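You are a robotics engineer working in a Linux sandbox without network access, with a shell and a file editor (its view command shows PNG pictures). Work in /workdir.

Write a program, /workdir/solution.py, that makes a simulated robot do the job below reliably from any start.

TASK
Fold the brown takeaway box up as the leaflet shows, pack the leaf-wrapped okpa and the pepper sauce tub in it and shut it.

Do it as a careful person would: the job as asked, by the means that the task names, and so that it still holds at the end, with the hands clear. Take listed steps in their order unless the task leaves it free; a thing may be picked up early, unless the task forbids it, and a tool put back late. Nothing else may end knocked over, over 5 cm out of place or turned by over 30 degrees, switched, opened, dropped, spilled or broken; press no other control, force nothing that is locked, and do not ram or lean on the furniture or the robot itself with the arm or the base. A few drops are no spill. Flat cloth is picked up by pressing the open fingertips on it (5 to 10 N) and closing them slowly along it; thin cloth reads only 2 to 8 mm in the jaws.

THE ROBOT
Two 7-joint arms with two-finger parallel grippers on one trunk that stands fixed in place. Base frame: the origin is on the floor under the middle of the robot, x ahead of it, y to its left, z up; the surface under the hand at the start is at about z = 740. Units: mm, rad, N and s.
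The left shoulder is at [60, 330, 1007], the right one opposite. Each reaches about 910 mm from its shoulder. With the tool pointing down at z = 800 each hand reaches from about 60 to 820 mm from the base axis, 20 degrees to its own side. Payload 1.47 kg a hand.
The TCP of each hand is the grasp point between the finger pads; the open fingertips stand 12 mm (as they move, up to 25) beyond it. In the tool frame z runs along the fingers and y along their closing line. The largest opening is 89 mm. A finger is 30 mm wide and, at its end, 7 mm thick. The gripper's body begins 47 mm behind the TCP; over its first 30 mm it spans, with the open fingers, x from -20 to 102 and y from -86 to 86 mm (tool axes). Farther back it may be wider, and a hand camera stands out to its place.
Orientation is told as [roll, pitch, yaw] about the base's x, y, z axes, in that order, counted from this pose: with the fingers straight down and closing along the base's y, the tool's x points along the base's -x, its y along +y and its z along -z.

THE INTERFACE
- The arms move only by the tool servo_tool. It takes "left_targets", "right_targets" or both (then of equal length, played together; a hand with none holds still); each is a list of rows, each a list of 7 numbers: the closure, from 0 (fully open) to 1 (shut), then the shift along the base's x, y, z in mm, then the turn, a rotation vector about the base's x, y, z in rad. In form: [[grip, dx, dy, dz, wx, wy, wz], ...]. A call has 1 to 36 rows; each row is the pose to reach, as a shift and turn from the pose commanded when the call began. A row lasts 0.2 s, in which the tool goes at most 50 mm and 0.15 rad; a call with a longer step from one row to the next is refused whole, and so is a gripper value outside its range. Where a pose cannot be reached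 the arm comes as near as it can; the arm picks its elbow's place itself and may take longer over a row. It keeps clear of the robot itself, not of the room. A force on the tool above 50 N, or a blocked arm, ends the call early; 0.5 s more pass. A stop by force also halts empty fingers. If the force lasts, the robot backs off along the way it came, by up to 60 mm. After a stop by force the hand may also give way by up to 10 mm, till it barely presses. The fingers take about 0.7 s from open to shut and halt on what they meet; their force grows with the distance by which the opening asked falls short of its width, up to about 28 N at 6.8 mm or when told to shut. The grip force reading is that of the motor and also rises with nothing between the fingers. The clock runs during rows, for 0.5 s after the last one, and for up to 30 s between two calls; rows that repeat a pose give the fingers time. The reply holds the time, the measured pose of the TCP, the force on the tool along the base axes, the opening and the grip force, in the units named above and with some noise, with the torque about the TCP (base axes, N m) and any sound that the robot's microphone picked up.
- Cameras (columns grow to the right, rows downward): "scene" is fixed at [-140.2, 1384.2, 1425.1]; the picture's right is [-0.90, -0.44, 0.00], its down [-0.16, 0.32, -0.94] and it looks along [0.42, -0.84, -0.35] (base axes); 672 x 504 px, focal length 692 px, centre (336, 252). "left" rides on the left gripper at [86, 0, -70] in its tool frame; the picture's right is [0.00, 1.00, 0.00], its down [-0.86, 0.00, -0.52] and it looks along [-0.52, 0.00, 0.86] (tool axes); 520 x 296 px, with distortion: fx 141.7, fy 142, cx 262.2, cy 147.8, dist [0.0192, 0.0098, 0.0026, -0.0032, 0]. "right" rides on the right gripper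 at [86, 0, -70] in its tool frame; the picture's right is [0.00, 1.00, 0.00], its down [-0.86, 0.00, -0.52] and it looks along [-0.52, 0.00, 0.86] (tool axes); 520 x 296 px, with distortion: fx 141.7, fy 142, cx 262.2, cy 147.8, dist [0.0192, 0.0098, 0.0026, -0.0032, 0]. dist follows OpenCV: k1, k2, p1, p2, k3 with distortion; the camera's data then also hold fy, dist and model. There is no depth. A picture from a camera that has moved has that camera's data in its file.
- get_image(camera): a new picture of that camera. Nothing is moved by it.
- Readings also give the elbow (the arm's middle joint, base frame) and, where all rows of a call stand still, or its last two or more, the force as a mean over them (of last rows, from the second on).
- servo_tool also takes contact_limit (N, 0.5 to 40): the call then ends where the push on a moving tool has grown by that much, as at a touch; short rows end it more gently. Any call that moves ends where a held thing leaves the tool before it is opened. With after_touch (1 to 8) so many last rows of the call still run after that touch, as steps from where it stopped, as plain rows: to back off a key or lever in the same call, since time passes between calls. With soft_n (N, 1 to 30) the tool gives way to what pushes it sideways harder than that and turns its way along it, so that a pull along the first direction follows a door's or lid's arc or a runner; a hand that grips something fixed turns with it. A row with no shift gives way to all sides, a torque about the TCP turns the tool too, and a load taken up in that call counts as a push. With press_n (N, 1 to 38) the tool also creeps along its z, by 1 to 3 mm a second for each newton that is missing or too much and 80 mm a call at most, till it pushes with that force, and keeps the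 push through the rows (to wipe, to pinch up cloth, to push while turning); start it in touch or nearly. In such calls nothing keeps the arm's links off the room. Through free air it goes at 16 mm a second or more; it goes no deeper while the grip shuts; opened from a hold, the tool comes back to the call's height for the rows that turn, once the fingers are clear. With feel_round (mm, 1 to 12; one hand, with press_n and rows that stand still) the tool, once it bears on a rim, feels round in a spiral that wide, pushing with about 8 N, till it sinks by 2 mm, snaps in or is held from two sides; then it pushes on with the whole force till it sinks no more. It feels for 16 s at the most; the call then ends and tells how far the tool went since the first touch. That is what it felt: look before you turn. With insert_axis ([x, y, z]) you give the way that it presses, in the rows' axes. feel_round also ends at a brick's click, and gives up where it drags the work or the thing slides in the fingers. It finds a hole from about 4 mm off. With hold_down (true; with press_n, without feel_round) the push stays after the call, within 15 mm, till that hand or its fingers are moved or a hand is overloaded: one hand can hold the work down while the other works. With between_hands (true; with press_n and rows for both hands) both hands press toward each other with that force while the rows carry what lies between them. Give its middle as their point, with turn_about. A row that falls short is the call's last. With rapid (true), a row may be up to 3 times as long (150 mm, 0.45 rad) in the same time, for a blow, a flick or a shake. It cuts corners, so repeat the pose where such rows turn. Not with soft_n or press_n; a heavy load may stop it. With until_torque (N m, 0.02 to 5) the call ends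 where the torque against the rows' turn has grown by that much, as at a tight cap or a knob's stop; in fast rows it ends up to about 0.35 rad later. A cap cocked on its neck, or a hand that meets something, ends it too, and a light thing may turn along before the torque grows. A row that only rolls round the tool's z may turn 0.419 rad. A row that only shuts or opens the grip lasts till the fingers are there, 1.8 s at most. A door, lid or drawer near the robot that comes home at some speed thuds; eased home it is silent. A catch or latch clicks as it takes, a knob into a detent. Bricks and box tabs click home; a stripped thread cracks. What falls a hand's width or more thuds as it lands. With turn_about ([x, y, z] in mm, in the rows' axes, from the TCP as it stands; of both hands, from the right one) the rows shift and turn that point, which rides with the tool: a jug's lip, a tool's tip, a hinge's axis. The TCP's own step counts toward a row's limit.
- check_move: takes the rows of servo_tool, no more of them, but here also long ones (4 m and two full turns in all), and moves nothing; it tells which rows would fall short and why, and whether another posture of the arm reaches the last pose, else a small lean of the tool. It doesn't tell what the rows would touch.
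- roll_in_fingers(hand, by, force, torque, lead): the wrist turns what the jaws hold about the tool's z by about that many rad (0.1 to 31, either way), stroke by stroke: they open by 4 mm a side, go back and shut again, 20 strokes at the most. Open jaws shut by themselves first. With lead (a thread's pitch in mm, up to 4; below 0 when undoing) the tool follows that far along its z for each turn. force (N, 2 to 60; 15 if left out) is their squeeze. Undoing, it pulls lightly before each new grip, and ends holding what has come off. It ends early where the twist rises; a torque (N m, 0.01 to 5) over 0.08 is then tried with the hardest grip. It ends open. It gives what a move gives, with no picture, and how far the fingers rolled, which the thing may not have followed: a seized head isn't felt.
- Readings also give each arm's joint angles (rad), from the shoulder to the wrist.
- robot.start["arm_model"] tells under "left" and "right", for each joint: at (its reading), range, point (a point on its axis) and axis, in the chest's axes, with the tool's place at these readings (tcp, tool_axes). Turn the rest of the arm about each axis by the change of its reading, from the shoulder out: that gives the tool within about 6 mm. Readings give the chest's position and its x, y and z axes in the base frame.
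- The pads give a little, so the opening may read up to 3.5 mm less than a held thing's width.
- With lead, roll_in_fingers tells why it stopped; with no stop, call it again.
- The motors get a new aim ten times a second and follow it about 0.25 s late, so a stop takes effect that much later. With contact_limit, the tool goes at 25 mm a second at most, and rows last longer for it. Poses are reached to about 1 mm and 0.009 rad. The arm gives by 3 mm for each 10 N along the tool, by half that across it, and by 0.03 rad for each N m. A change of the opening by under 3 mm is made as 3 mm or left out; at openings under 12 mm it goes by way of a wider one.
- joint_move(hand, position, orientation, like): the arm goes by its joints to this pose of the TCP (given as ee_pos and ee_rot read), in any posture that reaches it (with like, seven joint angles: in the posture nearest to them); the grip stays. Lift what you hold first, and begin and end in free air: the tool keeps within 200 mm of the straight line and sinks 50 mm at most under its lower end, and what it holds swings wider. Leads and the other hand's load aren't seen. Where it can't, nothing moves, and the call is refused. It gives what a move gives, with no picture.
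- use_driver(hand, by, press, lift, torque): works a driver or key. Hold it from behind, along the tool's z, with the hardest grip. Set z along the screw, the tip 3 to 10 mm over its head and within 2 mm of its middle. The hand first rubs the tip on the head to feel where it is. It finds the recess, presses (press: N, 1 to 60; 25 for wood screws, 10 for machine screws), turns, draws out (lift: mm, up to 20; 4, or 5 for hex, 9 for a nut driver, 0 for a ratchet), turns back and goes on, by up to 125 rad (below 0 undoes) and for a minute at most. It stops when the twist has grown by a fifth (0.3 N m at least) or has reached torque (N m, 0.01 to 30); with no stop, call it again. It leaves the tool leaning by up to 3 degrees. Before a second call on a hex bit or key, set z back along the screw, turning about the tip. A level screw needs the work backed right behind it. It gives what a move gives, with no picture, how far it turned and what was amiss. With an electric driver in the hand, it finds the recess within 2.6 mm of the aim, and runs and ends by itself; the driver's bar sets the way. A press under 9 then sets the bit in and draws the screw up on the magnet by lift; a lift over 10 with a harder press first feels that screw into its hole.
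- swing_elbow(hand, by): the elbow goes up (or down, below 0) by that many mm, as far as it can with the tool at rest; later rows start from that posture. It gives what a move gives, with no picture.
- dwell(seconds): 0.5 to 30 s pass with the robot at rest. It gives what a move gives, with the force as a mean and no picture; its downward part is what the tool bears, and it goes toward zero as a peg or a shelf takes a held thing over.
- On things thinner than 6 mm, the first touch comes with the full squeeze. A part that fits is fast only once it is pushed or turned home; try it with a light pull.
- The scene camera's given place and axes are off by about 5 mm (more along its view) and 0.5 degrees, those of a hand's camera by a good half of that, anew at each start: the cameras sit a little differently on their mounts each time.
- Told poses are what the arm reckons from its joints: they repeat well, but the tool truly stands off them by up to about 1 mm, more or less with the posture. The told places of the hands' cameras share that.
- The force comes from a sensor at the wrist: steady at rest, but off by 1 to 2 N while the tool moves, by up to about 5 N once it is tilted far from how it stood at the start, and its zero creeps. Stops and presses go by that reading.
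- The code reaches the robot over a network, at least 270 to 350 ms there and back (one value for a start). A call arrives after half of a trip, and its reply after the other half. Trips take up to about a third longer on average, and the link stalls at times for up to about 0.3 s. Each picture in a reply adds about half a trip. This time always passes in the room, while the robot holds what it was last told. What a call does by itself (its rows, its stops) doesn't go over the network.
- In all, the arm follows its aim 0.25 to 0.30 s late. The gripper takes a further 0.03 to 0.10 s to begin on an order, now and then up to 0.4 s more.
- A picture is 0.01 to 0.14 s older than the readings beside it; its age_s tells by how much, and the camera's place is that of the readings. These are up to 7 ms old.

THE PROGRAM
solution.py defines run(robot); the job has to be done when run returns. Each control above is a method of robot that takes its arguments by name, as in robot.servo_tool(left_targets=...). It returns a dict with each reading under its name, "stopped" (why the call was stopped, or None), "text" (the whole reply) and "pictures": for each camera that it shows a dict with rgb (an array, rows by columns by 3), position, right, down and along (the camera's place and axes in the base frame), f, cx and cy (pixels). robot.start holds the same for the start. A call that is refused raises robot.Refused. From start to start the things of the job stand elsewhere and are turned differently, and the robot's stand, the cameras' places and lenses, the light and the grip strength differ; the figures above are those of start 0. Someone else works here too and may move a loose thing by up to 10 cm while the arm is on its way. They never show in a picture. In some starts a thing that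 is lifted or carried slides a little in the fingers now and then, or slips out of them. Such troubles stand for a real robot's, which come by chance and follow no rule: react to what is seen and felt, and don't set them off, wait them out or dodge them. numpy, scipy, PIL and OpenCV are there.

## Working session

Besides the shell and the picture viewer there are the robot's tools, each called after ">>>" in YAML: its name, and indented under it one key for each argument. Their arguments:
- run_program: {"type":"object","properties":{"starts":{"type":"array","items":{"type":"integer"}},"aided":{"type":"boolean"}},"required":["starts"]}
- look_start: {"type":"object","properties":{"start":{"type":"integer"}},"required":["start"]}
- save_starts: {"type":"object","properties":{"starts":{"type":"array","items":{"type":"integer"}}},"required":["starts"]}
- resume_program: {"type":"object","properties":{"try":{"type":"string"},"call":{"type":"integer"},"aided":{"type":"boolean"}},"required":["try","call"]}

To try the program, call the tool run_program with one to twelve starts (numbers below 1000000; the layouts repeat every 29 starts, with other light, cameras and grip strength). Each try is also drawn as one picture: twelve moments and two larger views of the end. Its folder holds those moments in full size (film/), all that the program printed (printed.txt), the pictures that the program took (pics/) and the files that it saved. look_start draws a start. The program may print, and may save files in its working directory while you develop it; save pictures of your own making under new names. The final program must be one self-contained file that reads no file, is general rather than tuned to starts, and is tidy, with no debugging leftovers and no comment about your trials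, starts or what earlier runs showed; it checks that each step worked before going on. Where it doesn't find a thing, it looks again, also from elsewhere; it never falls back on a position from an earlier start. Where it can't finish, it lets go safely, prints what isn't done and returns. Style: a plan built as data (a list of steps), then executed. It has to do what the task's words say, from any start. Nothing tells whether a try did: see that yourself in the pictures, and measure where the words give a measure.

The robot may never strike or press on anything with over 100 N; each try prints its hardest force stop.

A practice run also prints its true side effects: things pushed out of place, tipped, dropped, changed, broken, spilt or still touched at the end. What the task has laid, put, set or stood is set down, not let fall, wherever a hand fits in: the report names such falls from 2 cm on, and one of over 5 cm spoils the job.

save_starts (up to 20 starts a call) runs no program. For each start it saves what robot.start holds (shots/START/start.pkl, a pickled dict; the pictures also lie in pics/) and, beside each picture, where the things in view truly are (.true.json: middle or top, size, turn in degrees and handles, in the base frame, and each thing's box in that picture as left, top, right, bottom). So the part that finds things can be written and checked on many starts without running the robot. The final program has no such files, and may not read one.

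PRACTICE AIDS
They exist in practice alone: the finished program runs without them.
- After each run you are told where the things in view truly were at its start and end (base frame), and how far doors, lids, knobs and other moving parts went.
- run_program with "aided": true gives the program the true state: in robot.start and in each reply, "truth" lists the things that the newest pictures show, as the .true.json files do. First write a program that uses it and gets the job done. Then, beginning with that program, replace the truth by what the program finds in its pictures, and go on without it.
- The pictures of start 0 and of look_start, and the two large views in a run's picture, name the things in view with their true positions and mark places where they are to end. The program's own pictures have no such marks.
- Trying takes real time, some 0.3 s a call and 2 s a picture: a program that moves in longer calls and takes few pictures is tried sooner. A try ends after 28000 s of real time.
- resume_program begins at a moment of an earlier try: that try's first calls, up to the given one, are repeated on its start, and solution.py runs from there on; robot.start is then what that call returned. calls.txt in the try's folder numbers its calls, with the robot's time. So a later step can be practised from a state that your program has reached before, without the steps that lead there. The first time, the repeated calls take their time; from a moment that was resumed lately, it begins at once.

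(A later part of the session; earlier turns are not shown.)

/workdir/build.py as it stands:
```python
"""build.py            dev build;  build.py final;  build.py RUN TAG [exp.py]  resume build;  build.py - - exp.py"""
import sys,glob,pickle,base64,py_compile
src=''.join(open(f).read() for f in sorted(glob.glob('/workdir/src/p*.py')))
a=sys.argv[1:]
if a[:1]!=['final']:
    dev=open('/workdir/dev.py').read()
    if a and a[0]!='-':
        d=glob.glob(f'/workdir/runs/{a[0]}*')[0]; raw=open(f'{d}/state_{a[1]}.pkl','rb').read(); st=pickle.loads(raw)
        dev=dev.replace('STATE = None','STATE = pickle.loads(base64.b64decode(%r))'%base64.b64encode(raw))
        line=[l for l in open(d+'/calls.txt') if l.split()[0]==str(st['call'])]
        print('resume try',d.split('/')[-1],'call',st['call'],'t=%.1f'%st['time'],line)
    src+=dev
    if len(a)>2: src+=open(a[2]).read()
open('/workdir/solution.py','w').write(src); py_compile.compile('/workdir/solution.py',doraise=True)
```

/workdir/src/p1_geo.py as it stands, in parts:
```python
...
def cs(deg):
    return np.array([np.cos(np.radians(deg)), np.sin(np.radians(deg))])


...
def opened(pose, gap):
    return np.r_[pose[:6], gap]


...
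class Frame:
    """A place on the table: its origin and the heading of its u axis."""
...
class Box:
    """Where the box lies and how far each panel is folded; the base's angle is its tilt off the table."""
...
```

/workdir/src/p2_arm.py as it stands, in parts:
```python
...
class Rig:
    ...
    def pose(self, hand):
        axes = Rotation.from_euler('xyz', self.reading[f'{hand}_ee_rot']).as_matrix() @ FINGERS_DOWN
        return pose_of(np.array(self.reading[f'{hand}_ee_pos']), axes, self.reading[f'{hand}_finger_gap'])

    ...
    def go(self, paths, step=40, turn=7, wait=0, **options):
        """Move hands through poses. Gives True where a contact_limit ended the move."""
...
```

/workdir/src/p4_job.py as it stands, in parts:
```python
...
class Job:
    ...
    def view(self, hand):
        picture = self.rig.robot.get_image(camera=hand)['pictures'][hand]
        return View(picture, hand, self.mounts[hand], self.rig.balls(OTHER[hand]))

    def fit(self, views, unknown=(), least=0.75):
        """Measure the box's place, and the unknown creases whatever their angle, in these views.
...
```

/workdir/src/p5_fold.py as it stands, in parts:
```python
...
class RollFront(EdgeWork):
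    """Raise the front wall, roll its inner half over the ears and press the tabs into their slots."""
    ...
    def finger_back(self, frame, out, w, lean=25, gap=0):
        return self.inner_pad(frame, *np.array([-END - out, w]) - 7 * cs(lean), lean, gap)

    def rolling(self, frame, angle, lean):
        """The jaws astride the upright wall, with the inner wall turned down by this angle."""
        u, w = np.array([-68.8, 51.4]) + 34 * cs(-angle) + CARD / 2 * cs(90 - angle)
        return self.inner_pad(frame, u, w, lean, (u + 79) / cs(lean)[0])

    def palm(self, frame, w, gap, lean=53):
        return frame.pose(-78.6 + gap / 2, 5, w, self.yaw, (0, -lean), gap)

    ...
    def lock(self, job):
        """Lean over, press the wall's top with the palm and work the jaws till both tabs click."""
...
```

>>> run_program:
  starts: [0,1,6,11,14,16,23,25]
  aided: true

```text
start 0: the program ran to its end; ended at 991 s after 408 calls; force stops 0; side effects: none; picture: runs/064_start0/film.png
truly, at the start (base frame, mm): brown takeaway box middle [492.0, 151.0, 741.0], turned -81.0 degrees; leaf-wrapped okpa middle [509.0, -132.0, 765.0], turned -100.0 degrees; brown takeaway box inside top [494.0, 151.0, 743.0], turned -81.0 degrees; pepper sauce tub middle [424.0, -113.0, 764.0], turned -103.0 degrees; brown takeaway box left front ear middle [373.0, 249.0, 741.0], turned to -0.0 degrees (shut 90.0, open 0.0); brown takeaway box front wall middle [392.0, 135.0, 741.0], turned to -0.0 degrees (shut 90.0, open 0.0); brown takeaway box left side middle [474.0, 266.0, 741.0], turned to 0.0 degrees (shut 90.0, open 0.0); brown takeaway box wall top middle [364.0, 130.0, 741.0], turned to -0.0 degrees (shut 90.0, open 0.0); brown takeaway box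 inner wall middle [336.0, 126.0, 741.0], turned to -0.0 degrees (shut 90.0, open 0.0); brown takeaway box left back ear middle [574.0, 282.0, 741.0], turned to 0.0 degrees (shut 90.0, open 0.0); brown takeaway box back wall middle [593.0, 167.0, 741.0], turned to -0.0 degrees (shut 90.0, open 0.0); brown takeaway box right front ear middle [410.0, 19.0, 741.0], turned to -0.0 degrees (shut 90.0, open 0.0); serving board middle [468.0, -123.0, 744.0], turned -103.0 degrees; brown takeaway box right side middle [511.0, 36.0, 741.0], turned to 0.0 degrees (shut 90.0, open 0.0); brown takeaway box right back ear middle [611.0, 52.0, 741.0], turned to 0.0 degrees (shut 90.0, open 0.0); brown takeaway box left lid wing middle [674.0, 288.0, 741.0], turned to 0.0 degrees (shut 90.0, open 0.0)
truly, at the end (base frame, mm): brown takeaway box middle [488.0, 205.0, 741.0], turned -83.0 degrees; leaf-wrapped okpa middle [509.0, -132.0, 765.0], turned -100.0 degrees; brown takeaway box inside top [490.0, 205.0, 743.0], turned -83.0 degrees; pepper sauce tub middle [424.0, -113.0, 764.0], turned -103.0 degrees; serving board middle [468.0, -123.0, 744.0], turned -103.0 degrees; brown takeaway box left side middle [477.0, 297.0, 767.0], turned to 86.4 degrees (shut 90.0, open 0.0); brown takeaway box left back ear middle [554.0, 278.0, 768.0], turned to 88.3 degrees (shut 90.0, open 0.0); brown takeaway box left front ear middle [406.0, 260.0, 768.0], turned to 87.5 degrees (shut 90.0, open 0.0); box leaflet middle [732.0, -273.0, 873.0], turned -94.0 degrees; brown takeaway box inner wall middle [396.0, 194.0, 804.0], turned to 76.3 degrees (shut 90.0, open 0.0); brown takeaway box left lid wing middle [675.0, 334.0, 742.0], turned to 0.0 degrees (shut 90.0, open 0.0); brown takeaway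 box wall top middle [380.0, 192.0, 784.0], turned to 7.7 degrees (shut 90.0, open 0.0); yellow t-shirt middle [600.0, 744.0, 775.0], its own corners (two of the hem, then the upper outer ends) [[595.0, 664.0, 742.0], [577.0, 739.0, 741.0], [698.0, 761.0, 741.0], [527.0, 684.0, 743.0]], the middle of its top edge [652.0, 836.0, 742.0], 17% lying open; brown takeaway box front wall middle [397.0, 194.0, 761.0], turned to 52.4 degrees (shut 90.0, open 0.0); brown takeaway box right side middle [499.0, 112.0, 767.0], turned to 85.3 degrees (shut 90.0, open 0.0); brown takeaway box back wall middle [589.0, 217.0, 742.0], turned to 0.1 degrees (shut 90.0, open 0.0)
truly, parts that move: brown takeaway box left front ear turns from 90 (shut) to 0 (open) degrees: -0 at the start, -24.1 to 152.1 on the way, 87.5 at the end; brown takeaway box front wall turns from 90 (shut) to 0 (open) degrees: -0 at the start, -0.2 to 92.7 on the way, 52.4 at the end; brown takeaway box left side turns from 90 (shut) to 0 (open) degrees: 0 at the start, 0 to 144.8 on the way, 86.4 at the end; brown takeaway box wall top turns from 90 (shut) to 0 (open) degrees: -0 at the start, -0 to 19.2 on the way, 7.7 at the end; brown takeaway box inner wall turns from 90 (shut) to 0 (open) degrees: -0 at the start, -0 to 127.3 on the way, 76.3 at the end; brown takeaway box left back ear turns from 90 (shut) to 0 (open) degrees: 0 at the start, -24.1 to 150.1 on the way, 88.3 at the end; brown takeaway box back wall turns from 90 (shut) to 0 (open) degrees: -0 at the start, -0.4 to 0.3 on the way, 0.1 at the end; brown takeaway box right front ear turns from 90 (shut) to 0 (open) degrees: -0 at the start, -19.5 to 148.5 on the way, 87.3 at the end
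While trying to raise the front wall and lock it: the tabs do not click home
While trying to raise the front wall and lock it: the tabs do not click home
While trying to raise the front wall and lock it: the tabs do not click home
While trying to raise the front wall and lock it: the tabs do not click home
While trying to raise the front wall and lock it: the tabs do not click home
While trying to raise the front wall and lock it: the tabs do not click home
Not done: raise the front wall and lock it; raise the back wall; fold the left wing; fold the flap; fold the right wing; set the tray down; pack the okpa; pack the sauce tub; shut the lid
t=991 {'FW': 52, 'IW': 76, 'LBE': 88, 'LFE': 88, 'LS': 86, 'RBE': 88, 'RFE': 87, 'RS': 85, 'WT': 8}

start 1: the program ran to its end; ended at 1039 s after 428 calls; force stops 0; side effects: none; picture: runs/064_start1/film.png
truly, at the start (base frame, mm): brown takeaway box middle [605.0, 177.0, 741.0], turned 31.0 degrees; leaf-wrapped okpa middle [551.0, -208.0, 765.0], turned -132.0 degrees; brown takeaway box inside top [604.0, 178.0, 743.0], turned 31.0 degrees; pepper sauce tub middle [490.0, -146.0, 764.0], turned -135.0 degrees; serving board middle [522.0, -178.0, 744.0], turned -135.0 degrees; brown takeaway box left back ear middle [452.0, 202.0, 741.0], turned to 0.0 degrees (shut 90.0, open 0.0); brown takeaway box left lid wing middle [409.0, 293.0, 741.0], turned to 0.0 degrees (shut 90.0, open 0.0); brown takeaway box left front ear middle [559.0, 28.0, 741.0], turned to -0.0 degrees (shut 90.0, open 0.0); brown takeaway box left side middle [505.0, 116.0, 741.0], turned to 0.0 degrees (shut 90.0, open 0.0); brown takeaway box back wall middle [551.0, 263.0, 741.0], turned to -0.0 degrees (shut 90.0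, open 0.0); brown takeaway box lid middle [501.0, 346.0, 741.0], turned to 0.0 degrees (shut 90.0, open 0.0); brown takeaway box lid flap middle [453.0, 424.0, 741.0], turned to 0.0 degrees (shut 90.0, open 0.0); box leaflet middle [821.0, -198.0, 873.0], turned -106.0 degrees; brown takeaway box inner wall middle [687.0, 42.0, 741.0], turned to -0.0 degrees (shut 90.0, open 0.0); brown takeaway box wall top middle [673.0, 66.0, 741.0], turned to -0.0 degrees (shut 90.0, open 0.0); brown takeaway box right lid wing middle [590.0, 404.0, 741.0], turned to 0.0 degrees (shut 90.0, open 0.0)
truly, at the end (base frame, mm): brown takeaway box middle [441.0, 107.0, 741.0], turned -6.0 degrees; serving board middle [522.0, -178.0, 744.0], turned -135.0 degrees; brown takeaway box wall top middle [433.0, 34.0, 792.0], turned to 86.4 degrees (shut 90.0, open 0.0); brown takeaway box front wall middle [433.0, 31.0, 767.0], turned to 89.4 degrees (shut 90.0, open 0.0); brown takeaway box inner wall middle [433.0, 38.0, 767.0], turned to 92.8 degrees (shut 90.0, open 0.0); brown takeaway box lid middle [442.0, 114.0, 791.0], turned to 92.6 degrees (shut 90.0, open 0.0); brown takeaway box back wall middle [449.0, 184.0, 767.0], turned to 87.5 degrees (shut 90.0, open 0.0); brown takeaway box right side middle [532.0, 97.0, 767.0], turned to 89.4 degrees (shut 90.0, open 0.0); brown takeaway box left side middle [350.0, 117.0, 767.0], turned to 89.4 degrees (shut 90.0, open 0.0); box leaflet middle [821.0, -198.0, 873.0], turned -106.0 degrees; yellow t-shirt middle [700.0, 744.0, 775.0], its own corners (two of the hem, then the upper outer ends) [[695.0, 664.0, 742.0], [677.0, 739.0, 741.0], [798.0, 761.0, 741.0], [627.0, 684.0, 743.0]], the middle of its top edge [752.0, 836.0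, 742.0], 17% lying open
truly, parts that move: brown takeaway box left back ear turns from 90 (shut) to 0 (open) degrees: 0 at the start, -12.5 to 150.2 on the way, 89.4 at the end; brown takeaway box left lid wing turns from 90 (shut) to 0 (open) degrees: 0 at the start, 0 to 161.2 on the way, 96 at the end; brown takeaway box left front ear turns from 90 (shut) to 0 (open) degrees: -0 at the start, -12.6 to 148.1 on the way, 89.6 at the end; brown takeaway box left side turns from 90 (shut) to 0 (open) degrees: 0 at the start, 0 to 140.6 on the way, 89.4 at the end; brown takeaway box back wall turns from 90 (shut) to 0 (open) degrees: -0 at the start, -0.4 to 90.5 on the way, 87.5 at the end; brown takeaway box lid turns from 90 (shut) to 0 (open) degrees: 0 at the start, -0.6 to 92.6 on the way, 92.6 at the end; brown takeaway box lid flap turns from 90 (shut) to 0 (open) degrees: 0 at the start, 0 to 125.1 on the way, 87.1 at the end; brown takeaway box inner wall turns from 90 (shut) to 0 (open) degrees: -0 at the start, -0 to 124.7 on the way, 92.8 at the end
t=1039 {'BW': 88, 'FW': 89, 'IW': 93, 'LBE': 89, 'LFE': 90, 'LLW': 96, 'LS': 89, 'L': 93, 'LF': 87, 'RBE': 89, 'RFE': 90, 'RLW': 94, 'RS': 89, 'WT': 86}

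start 6: the program ran to its end; ended at 1409 s after 583 calls; force stops 1, the hardest at 51 N; side effects: none; picture: runs/064_start6/film.png
truly, at the start (base frame, mm): brown takeaway box middle [364.0, 241.0, 741.0], turned -99.0 degrees; leaf-wrapped okpa middle [407.0, -24.0, 765.0], turned -60.0 degrees; brown takeaway box inside top [366.0, 241.0, 743.0], turned -99.0 degrees; pepper sauce tub middle [330.0, -64.0, 764.0], turned -63.0 degrees; box leaflet middle [716.0, -114.0, 873.0], turned -93.0 degrees; brown takeaway box right lid wing middle [547.0, 106.0, 741.0], turned to 0.0 degrees (shut 90.0, open 0.0); serving board middle [370.0, -43.0, 744.0], turned -63.0 degrees; brown takeaway box right back ear middle [447.0, 111.0, 741.0], turned to 0.0 degrees (shut 90.0, open 0.0); brown takeaway box left side middle [382.0, 356.0, 741.0], turned to 0.0 degrees (shut 90.0, open 0.0); brown takeaway box left back ear middle [482.0, 341.0, 741.0], turned to 0.0 degrees (shut 90.0, open 0.0); brown takeaway box right side middle [347.0, 126.0, 741.0], turned to 0.0 degrees (shut 90.0, open 0.0); brown takeaway box lid middle [560.0, 211.0, 741.0], turned to 0.0 degrees (shut 90.0, open 0.0); brown takeaway box back wall middle [465.0, 226.0, 741.0], turned to -0.0 degrees (shut 90.0, open 0.0); brown takeaway box lid flap middle [651.0, 197.0, 741.0], turned to 0.0 degrees (shut 90.0, open 0.0); brown takeaway box left front ear middle [281.0, 372.0, 741.0], turned to -0.0 degrees (shut 90.0, open 0.0); brown takeaway box left lid wing middle [579.0, 315.0, 741.0], turned to 0.0 degrees (shut 90.0, open 0.0)
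truly, at the end (base frame, mm): serving board middle [370.0, -43.0, 744.0], turned -63.0 degrees; box leaflet middle [716.0, -114.0, 873.0], turned -93.0 degrees; brown takeaway box back wall middle [466.0, 250.0, 767.0], turned to 87.4 degrees (shut 90.0, open 0.0); brown takeaway box wall top middle [453.0, 99.0, 792.0], turned to 86.9 degrees (shut 90.0, open 0.0); brown takeaway box lid middle [460.0, 179.0, 793.0], turned to 91.6 degrees (shut 90.0, open 0.0); brown takeaway box front wall middle [452.0, 96.0, 767.0], turned to 89.4 degrees (shut 90.0, open 0.0); brown takeaway box left side middle [368.0, 180.0, 767.0], turned to 89.3 degrees (shut 90.0, open 0.0); brown takeaway box right side middle [550.0, 164.0, 767.0], turned to 89.3 degrees (shut 90.0, open 0.0)
truly, parts that move: brown takeaway box right lid wing turns from 90 (shut) to 0 (open) degrees: 0 at the start, 0 to 160.7 on the way, 95.6 at the end; brown takeaway box right back ear turns from 90 (shut) to 0 (open) degrees: 0 at the start, -18.5 to 149.2 on the way, 89.4 at the end; brown takeaway box left side turns from 90 (shut) to 0 (open) degrees: 0 at the start, 0 to 144.9 on the way, 89.3 at the end; brown takeaway box left back ear turns from 90 (shut) to 0 (open) degrees: 0 at the start, -24.3 to 148.1 on the way, 89.4 at the end; brown takeaway box right side turns from 90 (shut) to 0 (open) degrees: 0 at the start, 0 to 142.8 on the way, 89.3 at the end; brown takeaway box lid turns from 90 (shut) to 0 (open) degrees: 0 at the start, -0.7 to 92 on the way, 91.6 at the end; brown takeaway box back wall turns from 90 (shut) to 0 (open) degrees: -0 at the start, -0.2 to 90.5 on the way, 87.4 at the end; brown takeaway box lid flap turns from 90 (shut) to 0 (open) degrees: 0 at the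 start, 0 to 125.2 on the way, 88 at the end
While trying to raise the front wall and lock it: a pose is out of reach
While trying to raise the front wall and lock it: the tabs do not click home
While trying to raise the front wall and lock it: stopped in row 6 (right hand): the force on the tool passed its limit at 51 N (the readings are from after the stop); the commanded pose is now the measured one
t=1409 {'BW': 87, 'FW': 89, 'IW': 92, 'LBE': 89, 'LFE': 90, 'LLW': 95, 'LS': 89, 'L': 92, 'LF': 88, 'RBE': 89, 'RFE': 90, 'RLW': 96, 'RS': 89, 'WT': 87}

start 11: the program ran to its end; ended at 1348 s after 533 calls; force stops 0; side effects: none; picture: runs/064_start11/film.png
truly, at the start (base frame, mm): brown takeaway box middle [401.0, 245.0, 741.0], turned -94.0 degrees; leaf-wrapped okpa middle [271.0, -49.0, 765.0], turned 116.0 degrees; brown takeaway box inside top [402.0, 245.0, 743.0], turned -94.0 degrees; pepper sauce tub middle [352.0, -15.0, 764.0], turned 113.0 degrees; brown takeaway box left side middle [408.0, 361.0, 741.0], turned to 0.0 degrees (shut 90.0, open 0.0); brown takeaway box left back ear middle [509.0, 355.0, 741.0], turned to 0.0 degrees (shut 90.0, open 0.0); box leaflet middle [590.0, -181.0, 873.0], turned -91.0 degrees; brown takeaway box left front ear middle [306.0, 368.0, 741.0], turned to -0.0 degrees (shut 90.0, open 0.0); brown takeaway box left lid wing middle [609.0, 338.0, 741.0], turned to 0.0 degrees (shut 90.0, open 0.0); brown takeaway box back wall middle [502.0, 238.0, 741.0], turned to -0.0 degrees (shut 90.0, open 0.0); serving board middle [310.0, -32.0, 744.0], turned 113.0 degrees; brown takeaway box right back ear middle [494.0, 122.0, 741.0], turned to 0.0 degrees (shut 90.0, open 0.0); brown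 takeaway box right side middle [393.0, 129.0, 741.0], turned to 0.0 degrees (shut 90.0, open 0.0); brown takeaway box lid middle [599.0, 232.0, 741.0], turned to 0.0 degrees (shut 90.0, open 0.0); brown takeaway box front wall middle [299.0, 251.0, 741.0], turned to -0.0 degrees (shut 90.0, open 0.0); brown takeaway box right lid wing middle [595.0, 126.0, 741.0], turned to 0.0 degrees (shut 90.0, open 0.0)
truly, at the end (base frame, mm): box leaflet middle [590.0, -181.0, 873.0], turned -91.0 degrees; brown takeaway box back wall middle [459.0, 244.0, 767.0], turned to 87.5 degrees (shut 90.0, open 0.0); brown takeaway box left back ear middle [396.0, 256.0, 767.0], turned to 89.4 degrees (shut 90.0, open 0.0); serving board middle [310.0, -32.0, 744.0], turned 113.0 degrees; brown takeaway box wall top middle [420.0, 98.0, 792.0], turned to 85.8 degrees (shut 90.0, open 0.0); brown takeaway box lid middle [441.0, 176.0, 792.0], turned to 92.4 degrees (shut 90.0, open 0.0); brown takeaway box front wall middle [419.0, 95.0, 767.0], turned to 89.4 degrees (shut 90.0, open 0.0); brown takeaway box inner wall middle [421.0, 101.0, 767.0], turned to 93.3 degrees (shut 90.0, open 0.0); brown takeaway box left lid wing middle [357.0, 194.0, 773.0], turned to 94.1 degrees (shut 90.0, open 0.0); brown takeaway box left side middle [350.0, 192.0, 767.0], turned to 89.5 degrees (shut 90.0, open 0.0); brown takeaway box right side middle [528.0, 145.0, 767.0], turned to 89.5 degrees (shut 90.0, open 0.0)
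truly, parts that move: brown takeaway box left side turns from 90 (shut) to 0 (open) degrees: 0 at the start, 0 to 142.8 on the way, 89.5 at the end; brown takeaway box left back ear turns from 90 (shut) to 0 (open) degrees: 0 at the start, -18.4 to 147.5 on the way, 89.4 at the end; brown takeaway box left front ear turns from 90 (shut) to 0 (open) degrees: -0 at the start, -18.5 to 150.1 on the way, 89.6 at the end; brown takeaway box left lid wing turns from 90 (shut) to 0 (open) degrees: 0 at the start, 0 to 158.3 on the way, 94.1 at the end; brown takeaway box back wall turns from 90 (shut) to 0 (open) degrees: -0 at the start, -0.5 to 90.5 on the way, 87.5 at the end; brown takeaway box right back ear turns from 90 (shut) to 0 (open) degrees: 0 at the start, -21 to 148.9 on the way, 89.4 at the end; brown takeaway box right side turns from 90 (shut) to 0 (open) degrees: 0 at the start, 0 to 143.7 on the way, 89.5 at the end; brown takeaway box lid turns from 90 (shut) to 0 (open) degrees: 0 at the start, -0.5 to 92.4 on the way, 92.4 at the end
While trying to raise the front wall and lock it: the tabs do not click home
While trying to raise the front wall and lock it: the tabs do not click home
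t=1348 {'BW': 88, 'FW': 89, 'IW': 93, 'LBE': 89, 'LFE': 90, 'LLW': 94, 'LS': 90, 'L': 92, 'LF': 87, 'RBE': 89, 'RFE': 90, 'RLW': 96, 'RS': 90, 'WT': 86}

start 14: the program ran to its end; ended at 1262 s after 511 calls; force stops 2, the hardest at 50 N; side effects: none; picture: runs/064_start14/film.png
truly, at the start (base frame, mm): brown takeaway box middle [521.0, 270.0, 741.0], turned -96.0 degrees; leaf-wrapped okpa middle [467.0, -46.0, 765.0], turned -3.0 degrees; brown takeaway box inside top [523.0, 270.0, 743.0], turned -96.0 degrees; pepper sauce tub middle [458.0, -133.0, 764.0], turned -6.0 degrees; serving board middle [463.0, -88.0, 744.0], turned -6.0 degrees; brown takeaway box right side middle [510.0, 154.0, 741.0], turned to 0.0 degrees (shut 90.0, open 0.0); brown takeaway box right front ear middle [408.0, 164.0, 741.0], turned to -0.0 degrees (shut 90.0, open 0.0); brown takeaway box right back ear middle [610.0, 144.0, 741.0], turned to 0.0 degrees (shut 90.0, open 0.0); brown takeaway box left front ear middle [431.0, 396.0, 741.0], turned to -0.0 degrees (shut 90.0, open 0.0); brown takeaway box wall top middle [392.0, 283.0, 741.0], turned to -0.0 degrees (shut 90.0, open 0.0); brown takeaway box inner wall middle [364.0, 286.0, 741.0], turned to -0.0 degrees (shut 90.0, open 0.0); brown takeaway box front wall middle [420.0, 280.0, 741.0], turned to -0.0 degrees (shut 90.0, open 0.0); brown takeaway box left side middle [533.0, 386.0, 741.0], turned to 0.0 degrees (shut 90.0, open 0.0); brown takeaway box right lid wing middle [711.0, 145.0, 741.0], turned to 0.0 degrees (shut 90.0, open 0.0); box leaflet middle [832.0, -107.0, 873.0], turned -80.0 degrees; brown takeaway box left back ear middle [633.0, 376.0, 741.0], turned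 to 0.0 degrees (shut 90.0, open 0.0)
truly, at the end (base frame, mm): serving board middle [463.0, -88.0, 744.0], turned -6.0 degrees; brown takeaway box wall top middle [433.0, 46.0, 792.0], turned to 86.7 degrees (shut 90.0, open 0.0); brown takeaway box inner wall middle [433.0, 50.0, 767.0], turned to 92.5 degrees (shut 90.0, open 0.0); brown takeaway box back wall middle [447.0, 195.0, 767.0], turned to 89.8 degrees (shut 90.0, open 0.0); brown takeaway box lid middle [440.0, 124.0, 789.0], turned to 92.3 degrees (shut 90.0, open 0.0); brown takeaway box right side middle [531.0, 111.0, 767.0], turned to 89.4 degrees (shut 90.0, open 0.0); brown takeaway box left side middle [348.0, 127.0, 767.0], turned to 89.4 degrees (shut 90.0, open 0.0); box leaflet middle [832.0, -107.0, 873.0], turned -80.0 degrees
truly, parts that move: brown takeaway box right side turns from 90 (shut) to 0 (open) degrees: 0 at the start, 0 to 143.9 on the way, 89.4 at the end; brown takeaway box right front ear turns from 90 (shut) to 0 (open) degrees: -0 at the start, -21.6 to 154 on the way, 89.6 at the end; brown takeaway box right back ear turns from 90 (shut) to 0 (open) degrees: 0 at the start, -21.6 to 151.1 on the way, 89.6 at the end; brown takeaway box left front ear turns from 90 (shut) to 0 (open) degrees: -0 at the start, -18.8 to 151.3 on the way, 89.6 at the end; brown takeaway box wall top turns from 90 (shut) to 0 (open) degrees: -0 at the start, -0.5 to 88.7 on the way, 86.7 at the end; brown takeaway box inner wall turns from 90 (shut) to 0 (open) degrees: -0 at the start, -0 to 123.8 on the way, 92.5 at the end; brown takeaway box front wall turns from 90 (shut) to 0 (open) degrees: -0 at the start, -0.2 to 95.2 on the way, 89.4 at the end; brown takeaway box left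 side turns from 90 (shut) to 0 (open) degrees: 0 at the start, 0 to 142.9 on the way, 89.4 at the end
While trying to raise the front wall and lock it: stopped in row 1 (right hand): the force on the tool passed its limit at 50 N (the readings are from after the stop); the commanded pose is now the measured one
While trying to raise the front wall and lock it: the tabs do not click home
While trying to raise the front wall and lock it: stopped in row 4 (left hand): the force on the tool passed its limit at 50 N (the readings are from after the stop); the commanded pose is now the measured one
t=1262 {'BW': 90, 'FW': 89, 'IW': 92, 'LBE': 90, 'LFE': 90, 'LLW': 96, 'LS': 89, 'L': 92, 'LF': 88, 'RBE': 90, 'RFE': 90, 'RLW': 94, 'RS': 89, 'WT': 87}

start 16: the program ran to its end; ended at 983 s after 403 calls; force stops 0; side effects: none; picture: runs/064_start16/film.png
truly, at the start (base frame, mm): brown takeaway box middle [406.0, 77.0, 741.0], turned -5.0 degrees; leaf-wrapped okpa middle [502.0, -212.0, 765.0], turned -78.0 degrees; brown takeaway box inside top [406.0, 79.0, 743.0], turned -5.0 degrees; pepper sauce tub middle [416.0, -226.0, 764.0], turned -81.0 degrees; brown takeaway box back wall middle [415.0, 178.0, 741.0], turned to -0.0 degrees (shut 90.0, open 0.0); brown takeaway box right back ear middle [531.0, 167.0, 741.0], turned to 0.0 degrees (shut 90.0, open 0.0); brown takeaway box right side middle [522.0, 67.0, 741.0], turned to 0.0 degrees (shut 90.0, open 0.0); brown takeaway box lid middle [424.0, 274.0, 741.0], turned to 0.0 degrees (shut 90.0, open 0.0); brown takeaway box right lid wing middle [530.0, 268.0, 741.0], turned to 0.0 degrees (shut 90.0, open 0.0); brown takeaway box left back ear middle [299.0, 188.0, 741.0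], turned to 0.0 degrees (shut 90.0, open 0.0); brown takeaway box left side middle [290.0, 87.0, 741.0], turned to 0.0 degrees (shut 90.0, open 0.0); brown takeaway box front wall middle [397.0, -24.0, 741.0], turned to -0.0 degrees (shut 90.0, open 0.0); brown takeaway box left lid wing middle [318.0, 287.0, 741.0], turned to 0.0 degrees (shut 90.0, open 0.0); brown takeaway box right front ear middle [513.0, -35.0, 741.0], turned to -0.0 degrees (shut 90.0, open 0.0); brown takeaway box lid flap middle [432.0, 366.0, 741.0], turned to 0.0 degrees (shut 90.0, open 0.0); brown takeaway box wall top middle [394.0, -53.0, 741.0], turned to -0.0 degrees (shut 90.0, open 0.0)
truly, at the end (base frame, mm): brown takeaway box middle [500.0, 203.0, 741.0], turned -78.0 degrees; leaf-wrapped okpa middle [502.0, -212.0, 765.0], turned -78.0 degrees; brown takeaway box inside top [501.0, 204.0, 743.0], turned -78.0 degrees; pepper sauce tub middle [416.0, -226.0, 764.0], turned -81.0 degrees; serving board middle [461.0, -219.0, 744.0], turned -81.0 degrees; brown takeaway box left side middle [481.0, 295.0, 767.0], turned to 86.0 degrees (shut 90.0, open 0.0); brown takeaway box left back ear middle [559.0, 282.0, 768.0], turned to 87.6 degrees (shut 90.0, open 0.0); brown takeaway box left front ear middle [415.0, 251.0, 768.0], turned to 89.4 degrees (shut 90.0, open 0.0); yellow t-shirt middle [600.0, 694.0, 775.0], its own corners (two of the hem, then the upper outer ends) [[595.0, 614.0, 742.0], [577.0, 689.0, 741.0], [698.0, 711.0, 741.0], [527.0, 634.0, 743.0]], the middle of its top edge [652.0, 786.0, 742.0], 17% lying open; brown takeaway box left lid wing middle [675.0, 348.0, 742.0], turned to 0.1 degrees (shut 90.0, open 0.0); brown takeaway box right front ear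 middle [440.0, 118.0, 774.0], turned to 83.8 degrees (shut 90.0, open 0.0); box leaflet middle [788.0, -190.0, 873.0], turned -109.0 degrees; brown takeaway box right side middle [520.0, 106.0, 766.0], turned to 72.9 degrees (shut 90.0, open 0.0); brown takeaway box back wall middle [599.0, 224.0, 741.0], turned to 0.0 degrees (shut 90.0, open 0.0); brown takeaway box inner wall middle [369.0, 176.0, 773.0], turned to 81.6 degrees (shut 90.0, open 0.0); brown takeaway box front wall middle [400.0, 182.0, 745.0], turned to 7.4 degrees (shut 90.0, open 0.0)
truly, parts that move: brown takeaway box back wall turns from 90 (shut) to 0 (open) degrees: -0 at the start, -0.5 to 0.3 on the way, 0 at the end; brown takeaway box right back ear turns from 90 (shut) to 0 (open) degrees: 0 at the start, -12.8 to 151.1 on the way, 88.4 at the end; brown takeaway box right side turns from 90 (shut) to 0 (open) degrees: 0 at the start, 0 to 140.8 on the way, 72.9 at the end; brown takeaway box lid turns from 90 (shut) to 0 (open) degrees: 0 at the start, -0.3 to 0.2 on the way, 0 at the end; brown takeaway box right lid wing turns from 90 (shut) to 0 (open) degrees: 0 at the start, 0 to 0.1 on the way, 0.1 at the end; brown takeaway box left back ear turns from 90 (shut) to 0 (open) degrees: 0 at the start, -24.4 to 149.2 on the way, 87.6 at the end; brown takeaway box left side turns from 90 (shut) to 0 (open) degrees: 0 at the start, 0 to 144.9 on the way, 86 at the end; brown takeaway box front wall turns from 90 (shut) to 0 (open) degrees: -0 at the start, -0.2 to 32.3 on the way, 7.4 at the end
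While trying to raise the front wall and lock it: the tabs do not click home
While trying to raise the front wall and lock it: the tabs do not click home
While trying to raise the front wall and lock it: the tabs do not click home
While trying to raise the front wall and lock it: the tabs do not click home
While trying to raise the front wall and lock it: the tabs do not click home
While trying to raise the front wall and lock it: the tabs do not click home
Not done: raise the front wall and lock it; raise the back wall; fold the left wing; fold the flap; fold the right wing; set the tray down; pack the okpa; pack the sauce tub; shut the lid
t=982 {'FW': 7, 'IW': 82, 'LBE': 88, 'LFE': 89, 'LS': 86, 'RBE': 88, 'RFE': 84, 'RS': 73}

start 23: the program ran to its end; ended at 932 s after 385 calls; force stops 0; side effects: none; picture: runs/064_start23/film.png
truly, at the start (base frame, mm): brown takeaway box middle [443.0, 226.0, 741.0], turned -105.0 degrees; leaf-wrapped okpa middle [455.0, -119.0, 765.0], turned -147.0 degrees; brown takeaway box inside top [444.0, 225.0, 743.0], turned -105.0 degrees; pepper sauce tub middle [412.0, -43.0, 764.0], turned -150.0 degrees; serving board middle [434.0, -82.0, 744.0], turned -150.0 degrees; brown takeaway box right back ear middle [510.0, 87.0, 741.0], turned to 0.0 degrees (shut 90.0, open 0.0); brown takeaway box front wall middle [345.0, 252.0, 741.0], turned to -0.0 degrees (shut 90.0, open 0.0); brown takeaway box wall top middle [317.0, 260.0, 741.0], turned to -0.0 degrees (shut 90.0, open 0.0); brown takeaway box right side middle [412.0, 113.0, 741.0], turned to 0.0 degrees (shut 90.0, open 0.0); brown takeaway box inner wall middle [290.0, 267.0, 741.0], turned to -0.0 degrees (shut 90.0, open 0.0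); brown takeaway box left side middle [473.0, 338.0, 741.0], turned to 0.0 degrees (shut 90.0, open 0.0); brown takeaway box right front ear middle [313.0, 140.0, 741.0], turned to -0.0 degrees (shut 90.0, open 0.0); brown takeaway box right lid wing middle [609.0, 70.0, 741.0], turned to 0.0 degrees (shut 90.0, open 0.0); brown takeaway box left front ear middle [375.0, 365.0, 741.0], turned to -0.0 degrees (shut 90.0, open 0.0); brown takeaway box back wall middle [541.0, 199.0, 741.0], turned to -0.0 degrees (shut 90.0, open 0.0); brown takeaway box left back ear middle [571.0, 311.0, 741.0], turned to 0.0 degrees (shut 90.0, open 0.0)
truly, at the end (base frame, mm): brown takeaway box middle [498.0, 203.0, 741.0], turned -79.0 degrees; leaf-wrapped okpa middle [455.0, -119.0, 765.0], turned -147.0 degrees; brown takeaway box inside top [500.0, 204.0, 743.0], turned -79.0 degrees; pepper sauce tub middle [412.0, -43.0, 764.0], turned -150.0 degrees; serving board middle [434.0, -82.0, 744.0], turned -150.0 degrees; brown takeaway box left side middle [481.0, 295.0, 767.0], turned to 85.6 degrees (shut 90.0, open 0.0); brown takeaway box left back ear middle [559.0, 282.0, 769.0], turned to 87.2 degrees (shut 90.0, open 0.0); brown takeaway box left front ear middle [413.0, 253.0, 769.0], turned to 87.9 degrees (shut 90.0, open 0.0); brown takeaway box left lid wing middle [676.0, 345.0, 742.0], turned to 0.1 degrees (shut 90.0, open 0.0); box leaflet middle [758.0, -213.0, 873.0], turned -79.0 degrees; brown takeaway box right front ear middle [438.0, 120.0, 774.0], turned to 87.3 degrees (shut 90.0, open 0.0); brown takeaway box right side middle [517.0, 107.0, 766.0], turned to 73.8 degrees (shut 90.0, open 0.0); brown takeaway box back wall middle [598.0, 222.0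, 742.0], turned to 0.0 degrees (shut 90.0, open 0.0); brown takeaway box inner wall middle [366.0, 178.0, 774.0], turned to 79.2 degrees (shut 90.0, open 0.0); brown takeaway box front wall middle [399.0, 184.0, 745.0], turned to 7.8 degrees (shut 90.0, open 0.0); brown takeaway box wall top middle [371.0, 179.0, 749.0], turned to -1.0 degrees (shut 90.0, open 0.0)
truly, parts that move: brown takeaway box right back ear turns from 90 (shut) to 0 (open) degrees: 0 at the start, -21.9 to 151 on the way, 87.8 at the end; brown takeaway box front wall turns from 90 (shut) to 0 (open) degrees: -0 at the start, -0.2 to 35.1 on the way, 7.8 at the end; brown takeaway box wall top turns from 90 (shut) to 0 (open) degrees: -0 at the start, -1.6 to 14.3 on the way, -1 at the end; brown takeaway box right side turns from 90 (shut) to 0 (open) degrees: 0 at the start, 0 to 144 on the way, 73.8 at the end; brown takeaway box inner wall turns from 90 (shut) to 0 (open) degrees: -0 at the start, -0 to 155 on the way, 79.2 at the end; brown takeaway box left side turns from 90 (shut) to 0 (open) degrees: 0 at the start, 0 to 144.4 on the way, 85.6 at the end; brown takeaway box right front ear turns from 90 (shut) to 0 (open) degrees: -0 at the start, -22 to 150.4 on the way, 87.3 at the end; brown takeaway box right lid wing turns from 90 (shut) to 0 (open) degrees: 0 at the start, 0 to 0.2 on the way, 0.1 at the end
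While trying to raise the front wall and lock it: the tabs do not click home
While trying to raise the front wall and lock it: the tabs do not click home
While trying to raise the front wall and lock it: the tabs do not click home
While trying to raise the front wall and lock it: the tabs do not click home
While trying to raise the front wall and lock it: the tabs do not click home
While trying to raise the front wall and lock it: the tabs do not click home
Not done: raise the front wall and lock it; raise the back wall; fold the left wing; fold the flap; fold the right wing; set the tray down; pack the okpa; pack the sauce tub; shut the lid
t=932 {'FW': 8, 'IW': 79, 'LBE': 87, 'LFE': 88, 'LS': 86, 'RBE': 88, 'RFE': 87, 'RS': 74}

start 25: the program ran to its end; ended at 1079 s after 433 calls; force stops 0; side effects: none; picture: runs/064_start25/film.png
truly, at the start (base frame, mm): brown takeaway box middle [392.0, 147.0, 741.0], turned -87.0 degrees; leaf-wrapped okpa middle [288.0, -135.0, 765.0], turned 103.0 degrees; brown takeaway box inside top [394.0, 147.0, 743.0], turned -87.0 degrees; pepper sauce tub middle [373.0, -119.0, 764.0], turned 100.0 degrees; box leaflet middle [561.0, -219.0, 873.0], turned -92.0 degrees; serving board middle [329.0, -127.0, 744.0], turned 100.0 degrees; brown takeaway box right side middle [397.0, 30.0, 741.0], turned to 0.0 degrees (shut 90.0, open 0.0); brown takeaway box left side middle [387.0, 263.0, 741.0], turned to 0.0 degrees (shut 90.0, open 0.0); brown takeaway box right back ear middle [498.0, 35.0, 741.0], turned to 0.0 degrees (shut 90.0, open 0.0); brown takeaway box back wall middle [494.0, 151.0, 741.0], turned to -0.0 degrees (shut 90.0, open 0.0); brown takeaway box left back ear middle [488.0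, 268.0, 741.0], turned to 0.0 degrees (shut 90.0, open 0.0); brown takeaway box front wall middle [290.0, 142.0, 741.0], turned to -0.0 degrees (shut 90.0, open 0.0); brown takeaway box right front ear middle [295.0, 26.0, 741.0], turned to -0.0 degrees (shut 90.0, open 0.0); brown takeaway box left front ear middle [284.0, 259.0, 741.0], turned to -0.0 degrees (shut 90.0, open 0.0); brown takeaway box wall top middle [262.0, 141.0, 741.0], turned to -0.0 degrees (shut 90.0, open 0.0); brown takeaway box right lid wing middle [598.0, 50.0, 741.0], turned to 0.0 degrees (shut 90.0, open 0.0)
truly, at the end (base frame, mm): box leaflet middle [561.0, -219.0, 873.0], turned -92.0 degrees; brown takeaway box wall top middle [429.0, 28.0, 792.0], turned to 86.0 degrees (shut 90.0, open 0.0); serving board middle [329.0, -127.0, 744.0], turned 100.0 degrees; brown takeaway box front wall middle [428.0, 25.0, 767.0], turned to 89.4 degrees (shut 90.0, open 0.0); brown takeaway box inner wall middle [429.0, 32.0, 767.0], turned to 93.2 degrees (shut 90.0, open 0.0); brown takeaway box lid flap middle [430.0, 36.0, 766.0], turned to 85.4 degrees (shut 90.0, open 0.0); brown takeaway box lid middle [438.0, 108.0, 789.0], turned to 94.3 degrees (shut 90.0, open 0.0); brown takeaway box right side middle [528.0, 90.0, 767.0], turned to 89.6 degrees (shut 90.0, open 0.0); brown takeaway box back wall middle [446.0, 178.0, 767.0], turned to 87.6 degrees (shut 90.0, open 0.0); brown takeaway box left lid wing middle [353.0, 115.0, 770.0], turned to 95.5 degrees (shut 90.0, open 0.0); brown takeaway box left side middle [346.0, 112.0, 767.0], turned to 89.6 degrees (shut 90.0, open 0.0); yellow t-shirt middle [550.0, 794.0, 775.0], its own corners (two of the hem, then the upper outer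 ends) [[545.0, 713.0, 742.0], [527.0, 789.0, 741.0], [648.0, 810.0, 741.0], [477.0, 733.0, 743.0]], the middle of its top edge [603.0, 886.0, 742.0], 17% lying open
truly, parts that move: brown takeaway box right side turns from 90 (shut) to 0 (open) degrees: 0 at the start, 0 to 143.1 on the way, 89.6 at the end; brown takeaway box left side turns from 90 (shut) to 0 (open) degrees: 0 at the start, 0 to 146.5 on the way, 89.6 at the end; brown takeaway box right back ear turns from 90 (shut) to 0 (open) degrees: 0 at the start, -19.3 to 150.6 on the way, 89.5 at the end; brown takeaway box back wall turns from 90 (shut) to 0 (open) degrees: -0 at the start, -0.5 to 90.5 on the way, 87.6 at the end; brown takeaway box left back ear turns from 90 (shut) to 0 (open) degrees: 0 at the start, -27.9 to 148.2 on the way, 89.4 at the end; brown takeaway box front wall turns from 90 (shut) to 0 (open) degrees: -0 at the start, -0.2 to 90.5 on the way, 89.4 at the end; brown takeaway box right front ear turns from 90 (shut) to 0 (open) degrees: -0 at the start, -19.3 to 150.9 on the way, 89.6 at the end; brown takeaway box left front ear turns from 90 (shut) to 0 (open) degrees: -0 at the start, -27.9 to 147.1 on the way, 89.6 at the end
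t=1078 {'BW': 88, 'FW': 89, 'IW': 93, 'LBE': 89, 'LFE': 90, 'LLW': 96, 'LS': 90, 'L': 94, 'LF': 85, 'RBE': 90, 'RFE': 90, 'RLW': 96, 'RS': 90, 'WT': 86}
```

```bash
cd /workdir && ./S 8
```

```text
## /workdir/runs/064_start0/
0[22] 0[51] 1[93] 2[123] 3[156]    FAILED the tabs do not click home
3[215]    FAILED the tabs do not click home
3[252]    FAILED the tabs do not click home
3[290]    FAILED the tabs do not click home
   FAILED the box is not where it should be
3[330]    FAILED the tabs do not click home
3[369]    FAILED the tabs do not click home
== end call 408 t=991
FW=52 IW=76 LBE=88 LFE=88 LS=86 RBE=88 RFE=87 RS=85 WT=8}
## /workdir/runs/064_start1/
0[23] 0[58]    FAILED the box is not where it should be
1[103]    FAILED the box is not where it should be
2[135]    FAILED the box is not where it should be
3[170] 4[225] 5[247] 6[275] 7[317] 8[346] 9[357] 10[382] 11[404] == end call 428 t=1039
BW=88 FW=89 IW=93 LBE=89 LFE=90 LLW=96 LS=89 L=93 LF=87 RBE=89 RFE=90 RLW=94 RS=89 WT=86}
## /workdir/runs/064_start11/
0[22] 0[50] 1[84] 2[114] 3[156]    FAILED the tabs do not click home
3[213]    FAILED the tabs do not click home
3[252] 4[296] 5[318] 6[359] 7[397] 8[428] 9[448] 10[473] 11[496] == end call 533 t=1348
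BW=88 FW=89 IW=93 LBE=89 LFE=90 LLW=94 LS=90 L=92 LF=87 RBE=89 RFE=90 RLW=96 RS=90 WT=86}
## /workdir/runs/064_start14/
0[22] 0[50]    FAILED the box is not where it should be
1[93] 2[123] 3[165]    FAILED stopped in row 1 (right hand): the force on the tool passed its limit at 50 N (the readings are from after the stop); the commanded pose is now the measured one
3[216]    FAILED the tabs do not click home
3[253]    FAILED stopped in row 4 (left hand): the force on the tool passed its limit at 50 N (the readings are from after the stop); the commanded pose is now the measured one
3[279] 4[312] 5[334] 6[362] 7[399] 8[428] 9[439] 10[465] 11[487] == end call 511 t=1262
BW=90 FW=89 IW=92 LBE=90 LFE=90 LLW=96 LS=89 L=92 LF=88 RBE=90 RFE=90 RLW=94 RS=89 WT=87}
## /workdir/runs/064_start16/
0[22] 0[56] 1[95] 2[125] 3[159]    FAILED the tabs do not click home
3[216]    FAILED the tabs do not click home
3[253]    FAILED the tabs do not click home
3[290]    FAILED the tabs do not click home
3[327]    FAILED the tabs do not click home
3[364]    FAILED the tabs do not click home
== end call 403 t=982
FW=7 IW=82 LBE=88 LFE=89 LS=86 RBE=88 RFE=84 RS=73}
## /workdir/runs/064_start23/
0[22] 0[49] 1[81] 2[111] 3[142]    FAILED the tabs do not click home
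3[198]    FAILED the tabs do not click home
3[235]    FAILED the tabs do not click home
3[272]    FAILED the tabs do not click home
3[309]    FAILED the tabs do not click home
3[346]    FAILED the tabs do not click home
== end call 385 t=932
FW=8 IW=79 LBE=87 LFE=88 LS=86 RBE=88 RFE=87 RS=74}
## /workdir/runs/064_start25/
0[22] 0[51] 1[92] 2[131] 3[173] 4[226] 5[248] 6[280] 7[320] 8[349] 9[360] 10[386] 11[408] == end call 433 t=1078
BW=88 FW=89 IW=93 LBE=89 LFE=90 LLW=96 LS=90 L=94 LF=85 RBE=90 RFE=90 RLW=96 RS=90 WT=86}
## /workdir/runs/064_start6/
0[22] 0[52] 1[95] 2[134] 3[176]    FAILED a pose is out of reach
   REFUSED joint_move it found no way there; nothing moved
   FAILED joint_move was refused: it found no way there; nothing moved
   REFUSED joint_move it found no way there; nothing moved
   FAILED joint_move was refused: it found no way there; nothing moved
   REFUSED joint_move it found no way there; nothing moved
   FAILED joint_move was refused: it found no way there; nothing moved
3[211]    FAILED the tabs do not click home
3[257]    FAILED stopped in row 6 (right hand): the force on the tool passed its limit at 51 N (the readings are from after the stop); the commanded pose is now the measured one
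3[287] 4[329] 5[351] 6[388] 7[427] 8[465] 9[489] 10[523] 11[556] == end call 580 t=1409
BW=87 FW=89 IW=92 LBE=89 LFE=90 LLW=95 LS=89 L=92 LF=88 RBE=89 RFE=90 RLW=96 RS=89 WT=87}
```

```bash
cd /workdir && for s in 16 0 11 25; do echo "#$s"; awk '/== step 3/{c++} c==1' runs/064_start$s/log.txt | awk '/ P r:/{p=1} p' | sed -E "s/ j\[[^]]*\]//; s/stopped in row.*left the.*/LEFT/" | sed -n '4,21p' | cut -c1-90; done
```

```text
#16
186 P r:-144,1,29.1 g47 G9.9 F-16,1,11 IW=32 WT=13
187 s r:-124,-0,47.2 g35 F-5,6,11 IW=73 WT=6
188 s r:-160,-8,97.9 g44 IW=35 WT=0
   fit r err 0.3,-1.2,-0.2 share 0.94 doubt 0.7 
190 s r:-207,-1,5.6 g0
191 s r:-85,0,72.8 g43
192 s r:-67,0,55.8 g46
193 s r:-56,-0,44.5 g46
194 s r:-56,-0,38.0 g46
195 s r:-58,-0,32.5 g41 ARMS12
196 s r:-59,-0,26.1 g35
197 s r:-62,0,20.8 g28
198 s r:-67,-0,18.3 g21
199 s r:-69,5,21.5 g13
200 s r:-70,5,32.1 g13
201 P r:-69,12,17.0 g10 F-6,2,36 RS=92
202 P r:-70,11,16.9 g2 F-6,-0,36
203 P r:-68,12,16.7 g15 F-5,2,37 RFE=89
#0
184 P r:-143,1,29.1 g48 G10.1 F-16,-1,11 IW=32 WT=13
185 s r:-122,1,47.3 g35 F-5,3,11 IW=76 WT=5
186 s r:-158,-5,98.8 g44 IW=37 WT=0
   fit r err 1.6,0.1,-0.3 share 0.98 doubt 0.8 
188 s r:-207,1,5.8 g0
189 s r:-84,1,73.9 g42 F-1,-1,2 FW=60 IW=74 WT=10
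190 s r:-66,1,61.0 g47 G2.9 F-2,-2,8 FW=79 IW=78
191 s r:-60,1,48.6 g50 G6.7 F-8,-4,8 FW=92 IW=80 LFE=117 RFE=108 WT=15
192 s r:-59,2,48.7 g49 G8.6 F-11,-8,17 LFE=120 LS=84 RFE=126 WT=18
193 s r:-52,2,48.9 g44 G6.6 F0,-4,20 ARMS6 IW=78
194 s r:-52,2,49.9 g38 F-0,-7,29 ARMS6
195 s r:-47,2,48.8 g33 F10,-2,30 ARMS2 IW=81
196 s r:-49,2,50.8 g20 F8,-7,38 ARMS9 IW=83 LS=86 RS=87
197 s r:-48,3,50.4 g15 F14,-9,33 ARMS10 IW=85
198 s r:-48,-3,60.2 g15 F10,-17,38 IW=88 LS=89 RS=92
199 P r:-49,-4,59.8 g11 F10,-15,35 FW=90 IW=93 LFE=114 RFE=121
200 P r:-51,-4,59.9 g5 F8,-17,36 FW=86 IW=98 LFE=90 LS=86 RFE=114
201 P r:-53,-1,58.2 g18 F7,-14,36 FW=84 IW=101 RFE=110 WT=16
#11
183 P r:-141,-1,30.1 g49 G10.7 F-16,-1,12 IW=36 WT=12
184 s r:-122,-1,47.0 g36 F-5,4,11 IW=75 WT=5
185 s r:-158,-8,97.4 g44 IW=37 WT=0
   fit r err 1.6,-1.1,0.2 share 0.93 doubt 0.6 
187 s r:-206,-2,5.6 g0
188 s r:-84,-1,72.6 g42 FW=3
189 s r:-65,-1,56.5 g47
190 s r:-56,-1,44.5 g47
191 s r:-56,-2,37.8 g44
192 s r:-57,-2,32.4 g41
193 s r:-60,-2,26.6 g36
194 s r:-63,-1,21.2 g28
195 s r:-67,-1,18.4 g21
196 s r:-70,3,21.8 g12
197 s r:-70,4,32.7 g12
198 P r:-70,10,17.0 g9 F-7,-2,36 RS=92
199 P r:-71,11,16.8 g1 F-6,-3,37
200 P r:-69,11,16.7 g14 F-5,0,36
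#25
200 P r:-143,0,30.0 g48 G9.9 F-15,1,11 IW=35 WT=12
201 s r:-125,-0,46.5 g36 F-5,6,11 IW=71 WT=6
202 s r:-162,-9,96.4 g44 IW=35 WT=0
   fit r err -0.6,0.6,0.5 share 0.94 doubt 0.8 
204 s r:-208,-1,5.7 g0
205 s r:-86,0,73.7 g42 F-1,0,2 FW=67 IW=69 WT=10
206 s r:-67,0,57.6 g48 F0,1,3 FW=81 IW=79 LFE=89
207 s r:-57,0,45.9 g48 F-0,1,3 FW=90 IW=85
208 s r:-57,1,39.8 g45 F0,0,2 IW=97
209 s r:-59,0,34.1 g40 F1,1,2 ARMS11 IW=110
210 s r:-61,0,28.4 g36 F1,0,2 IW=122
211 s r:-64,0,24.9 g30 F1,-0,5 IW=128 WT=14
212 s r:-67,0,23.0 g24 F2,-1,6 WT=24
213 s r:-70,1,21.8 g18 F1,-6,3 IW=125 RS=87 WT=38
214 s r:-71,4,33.6 g15 F1,-4,0 IW=122 WT=46
215 P r:-72,7,25.1 g12 F-7,-12,36 IW=106 WT=69
216 P r:-74,6,24.1 g10 F-7,-10,35 IW=103 RS=89 WT=78
217 P r:-71,6,21.9 g15 F-7,-8,36 IW=93 WT=87 heard: click, click
```

```bash
cd /workdir && cat > x2.py <<'E'
def experiment(job):
    rig = job.rig; way = RollFront(); hand = 'right'
    PX.n = 188
    job.box = Box(Frame(490, 205, 10), job.box.angles | {'inner wall': 33})
    rig.aims = {'left': opened(rig.pose('left'), 0), 'right': opened(rig.pose('right'), 44)}
    job.fit([job.view(hand)], least=0.5)
    frame = job.box.frame
    rig.go({hand: [way.finger_back(frame, 120, w) for w in (70, 9)]}, wait=2)
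    for p in ((100, 9, 28), (76, 11, 35), (66, 14, 35), (58, 17, 35)):
        rig.go({hand: way.finger_back(frame, *p)}, step=5, wait=1)
    for a, r, lean, gap in ((25, 62, 35, 0), (35, 63, 33, 0), (47, 64, 30, 25), (60, 64, 27, 50), (75, 64, 24, 66), (90, 64, 20, 66), (103, 64, 20, 66), (115, 66, 20, 60)):
        rig.go({hand: way.finger_back(frame, *r * cs(a), lean, gap)}, step=4, wait=1)
    for turn in ((0, 20), (15, 14), (30, 8), (45, 5), (60, 3), (75, 1)):
        rig.go({hand: way.rolling(frame, *turn)}, step=4, wait=2)
    rig.go({hand: way.palm(frame, 22, 13, 0)}, step=4, wait=4)
    way.lock(job)
E
python3 build.py 064_start16 3 x2.py
```

```text
resume try 064_start16 call 159 t=391.5 ['159 391.8 s get_image\n']
```

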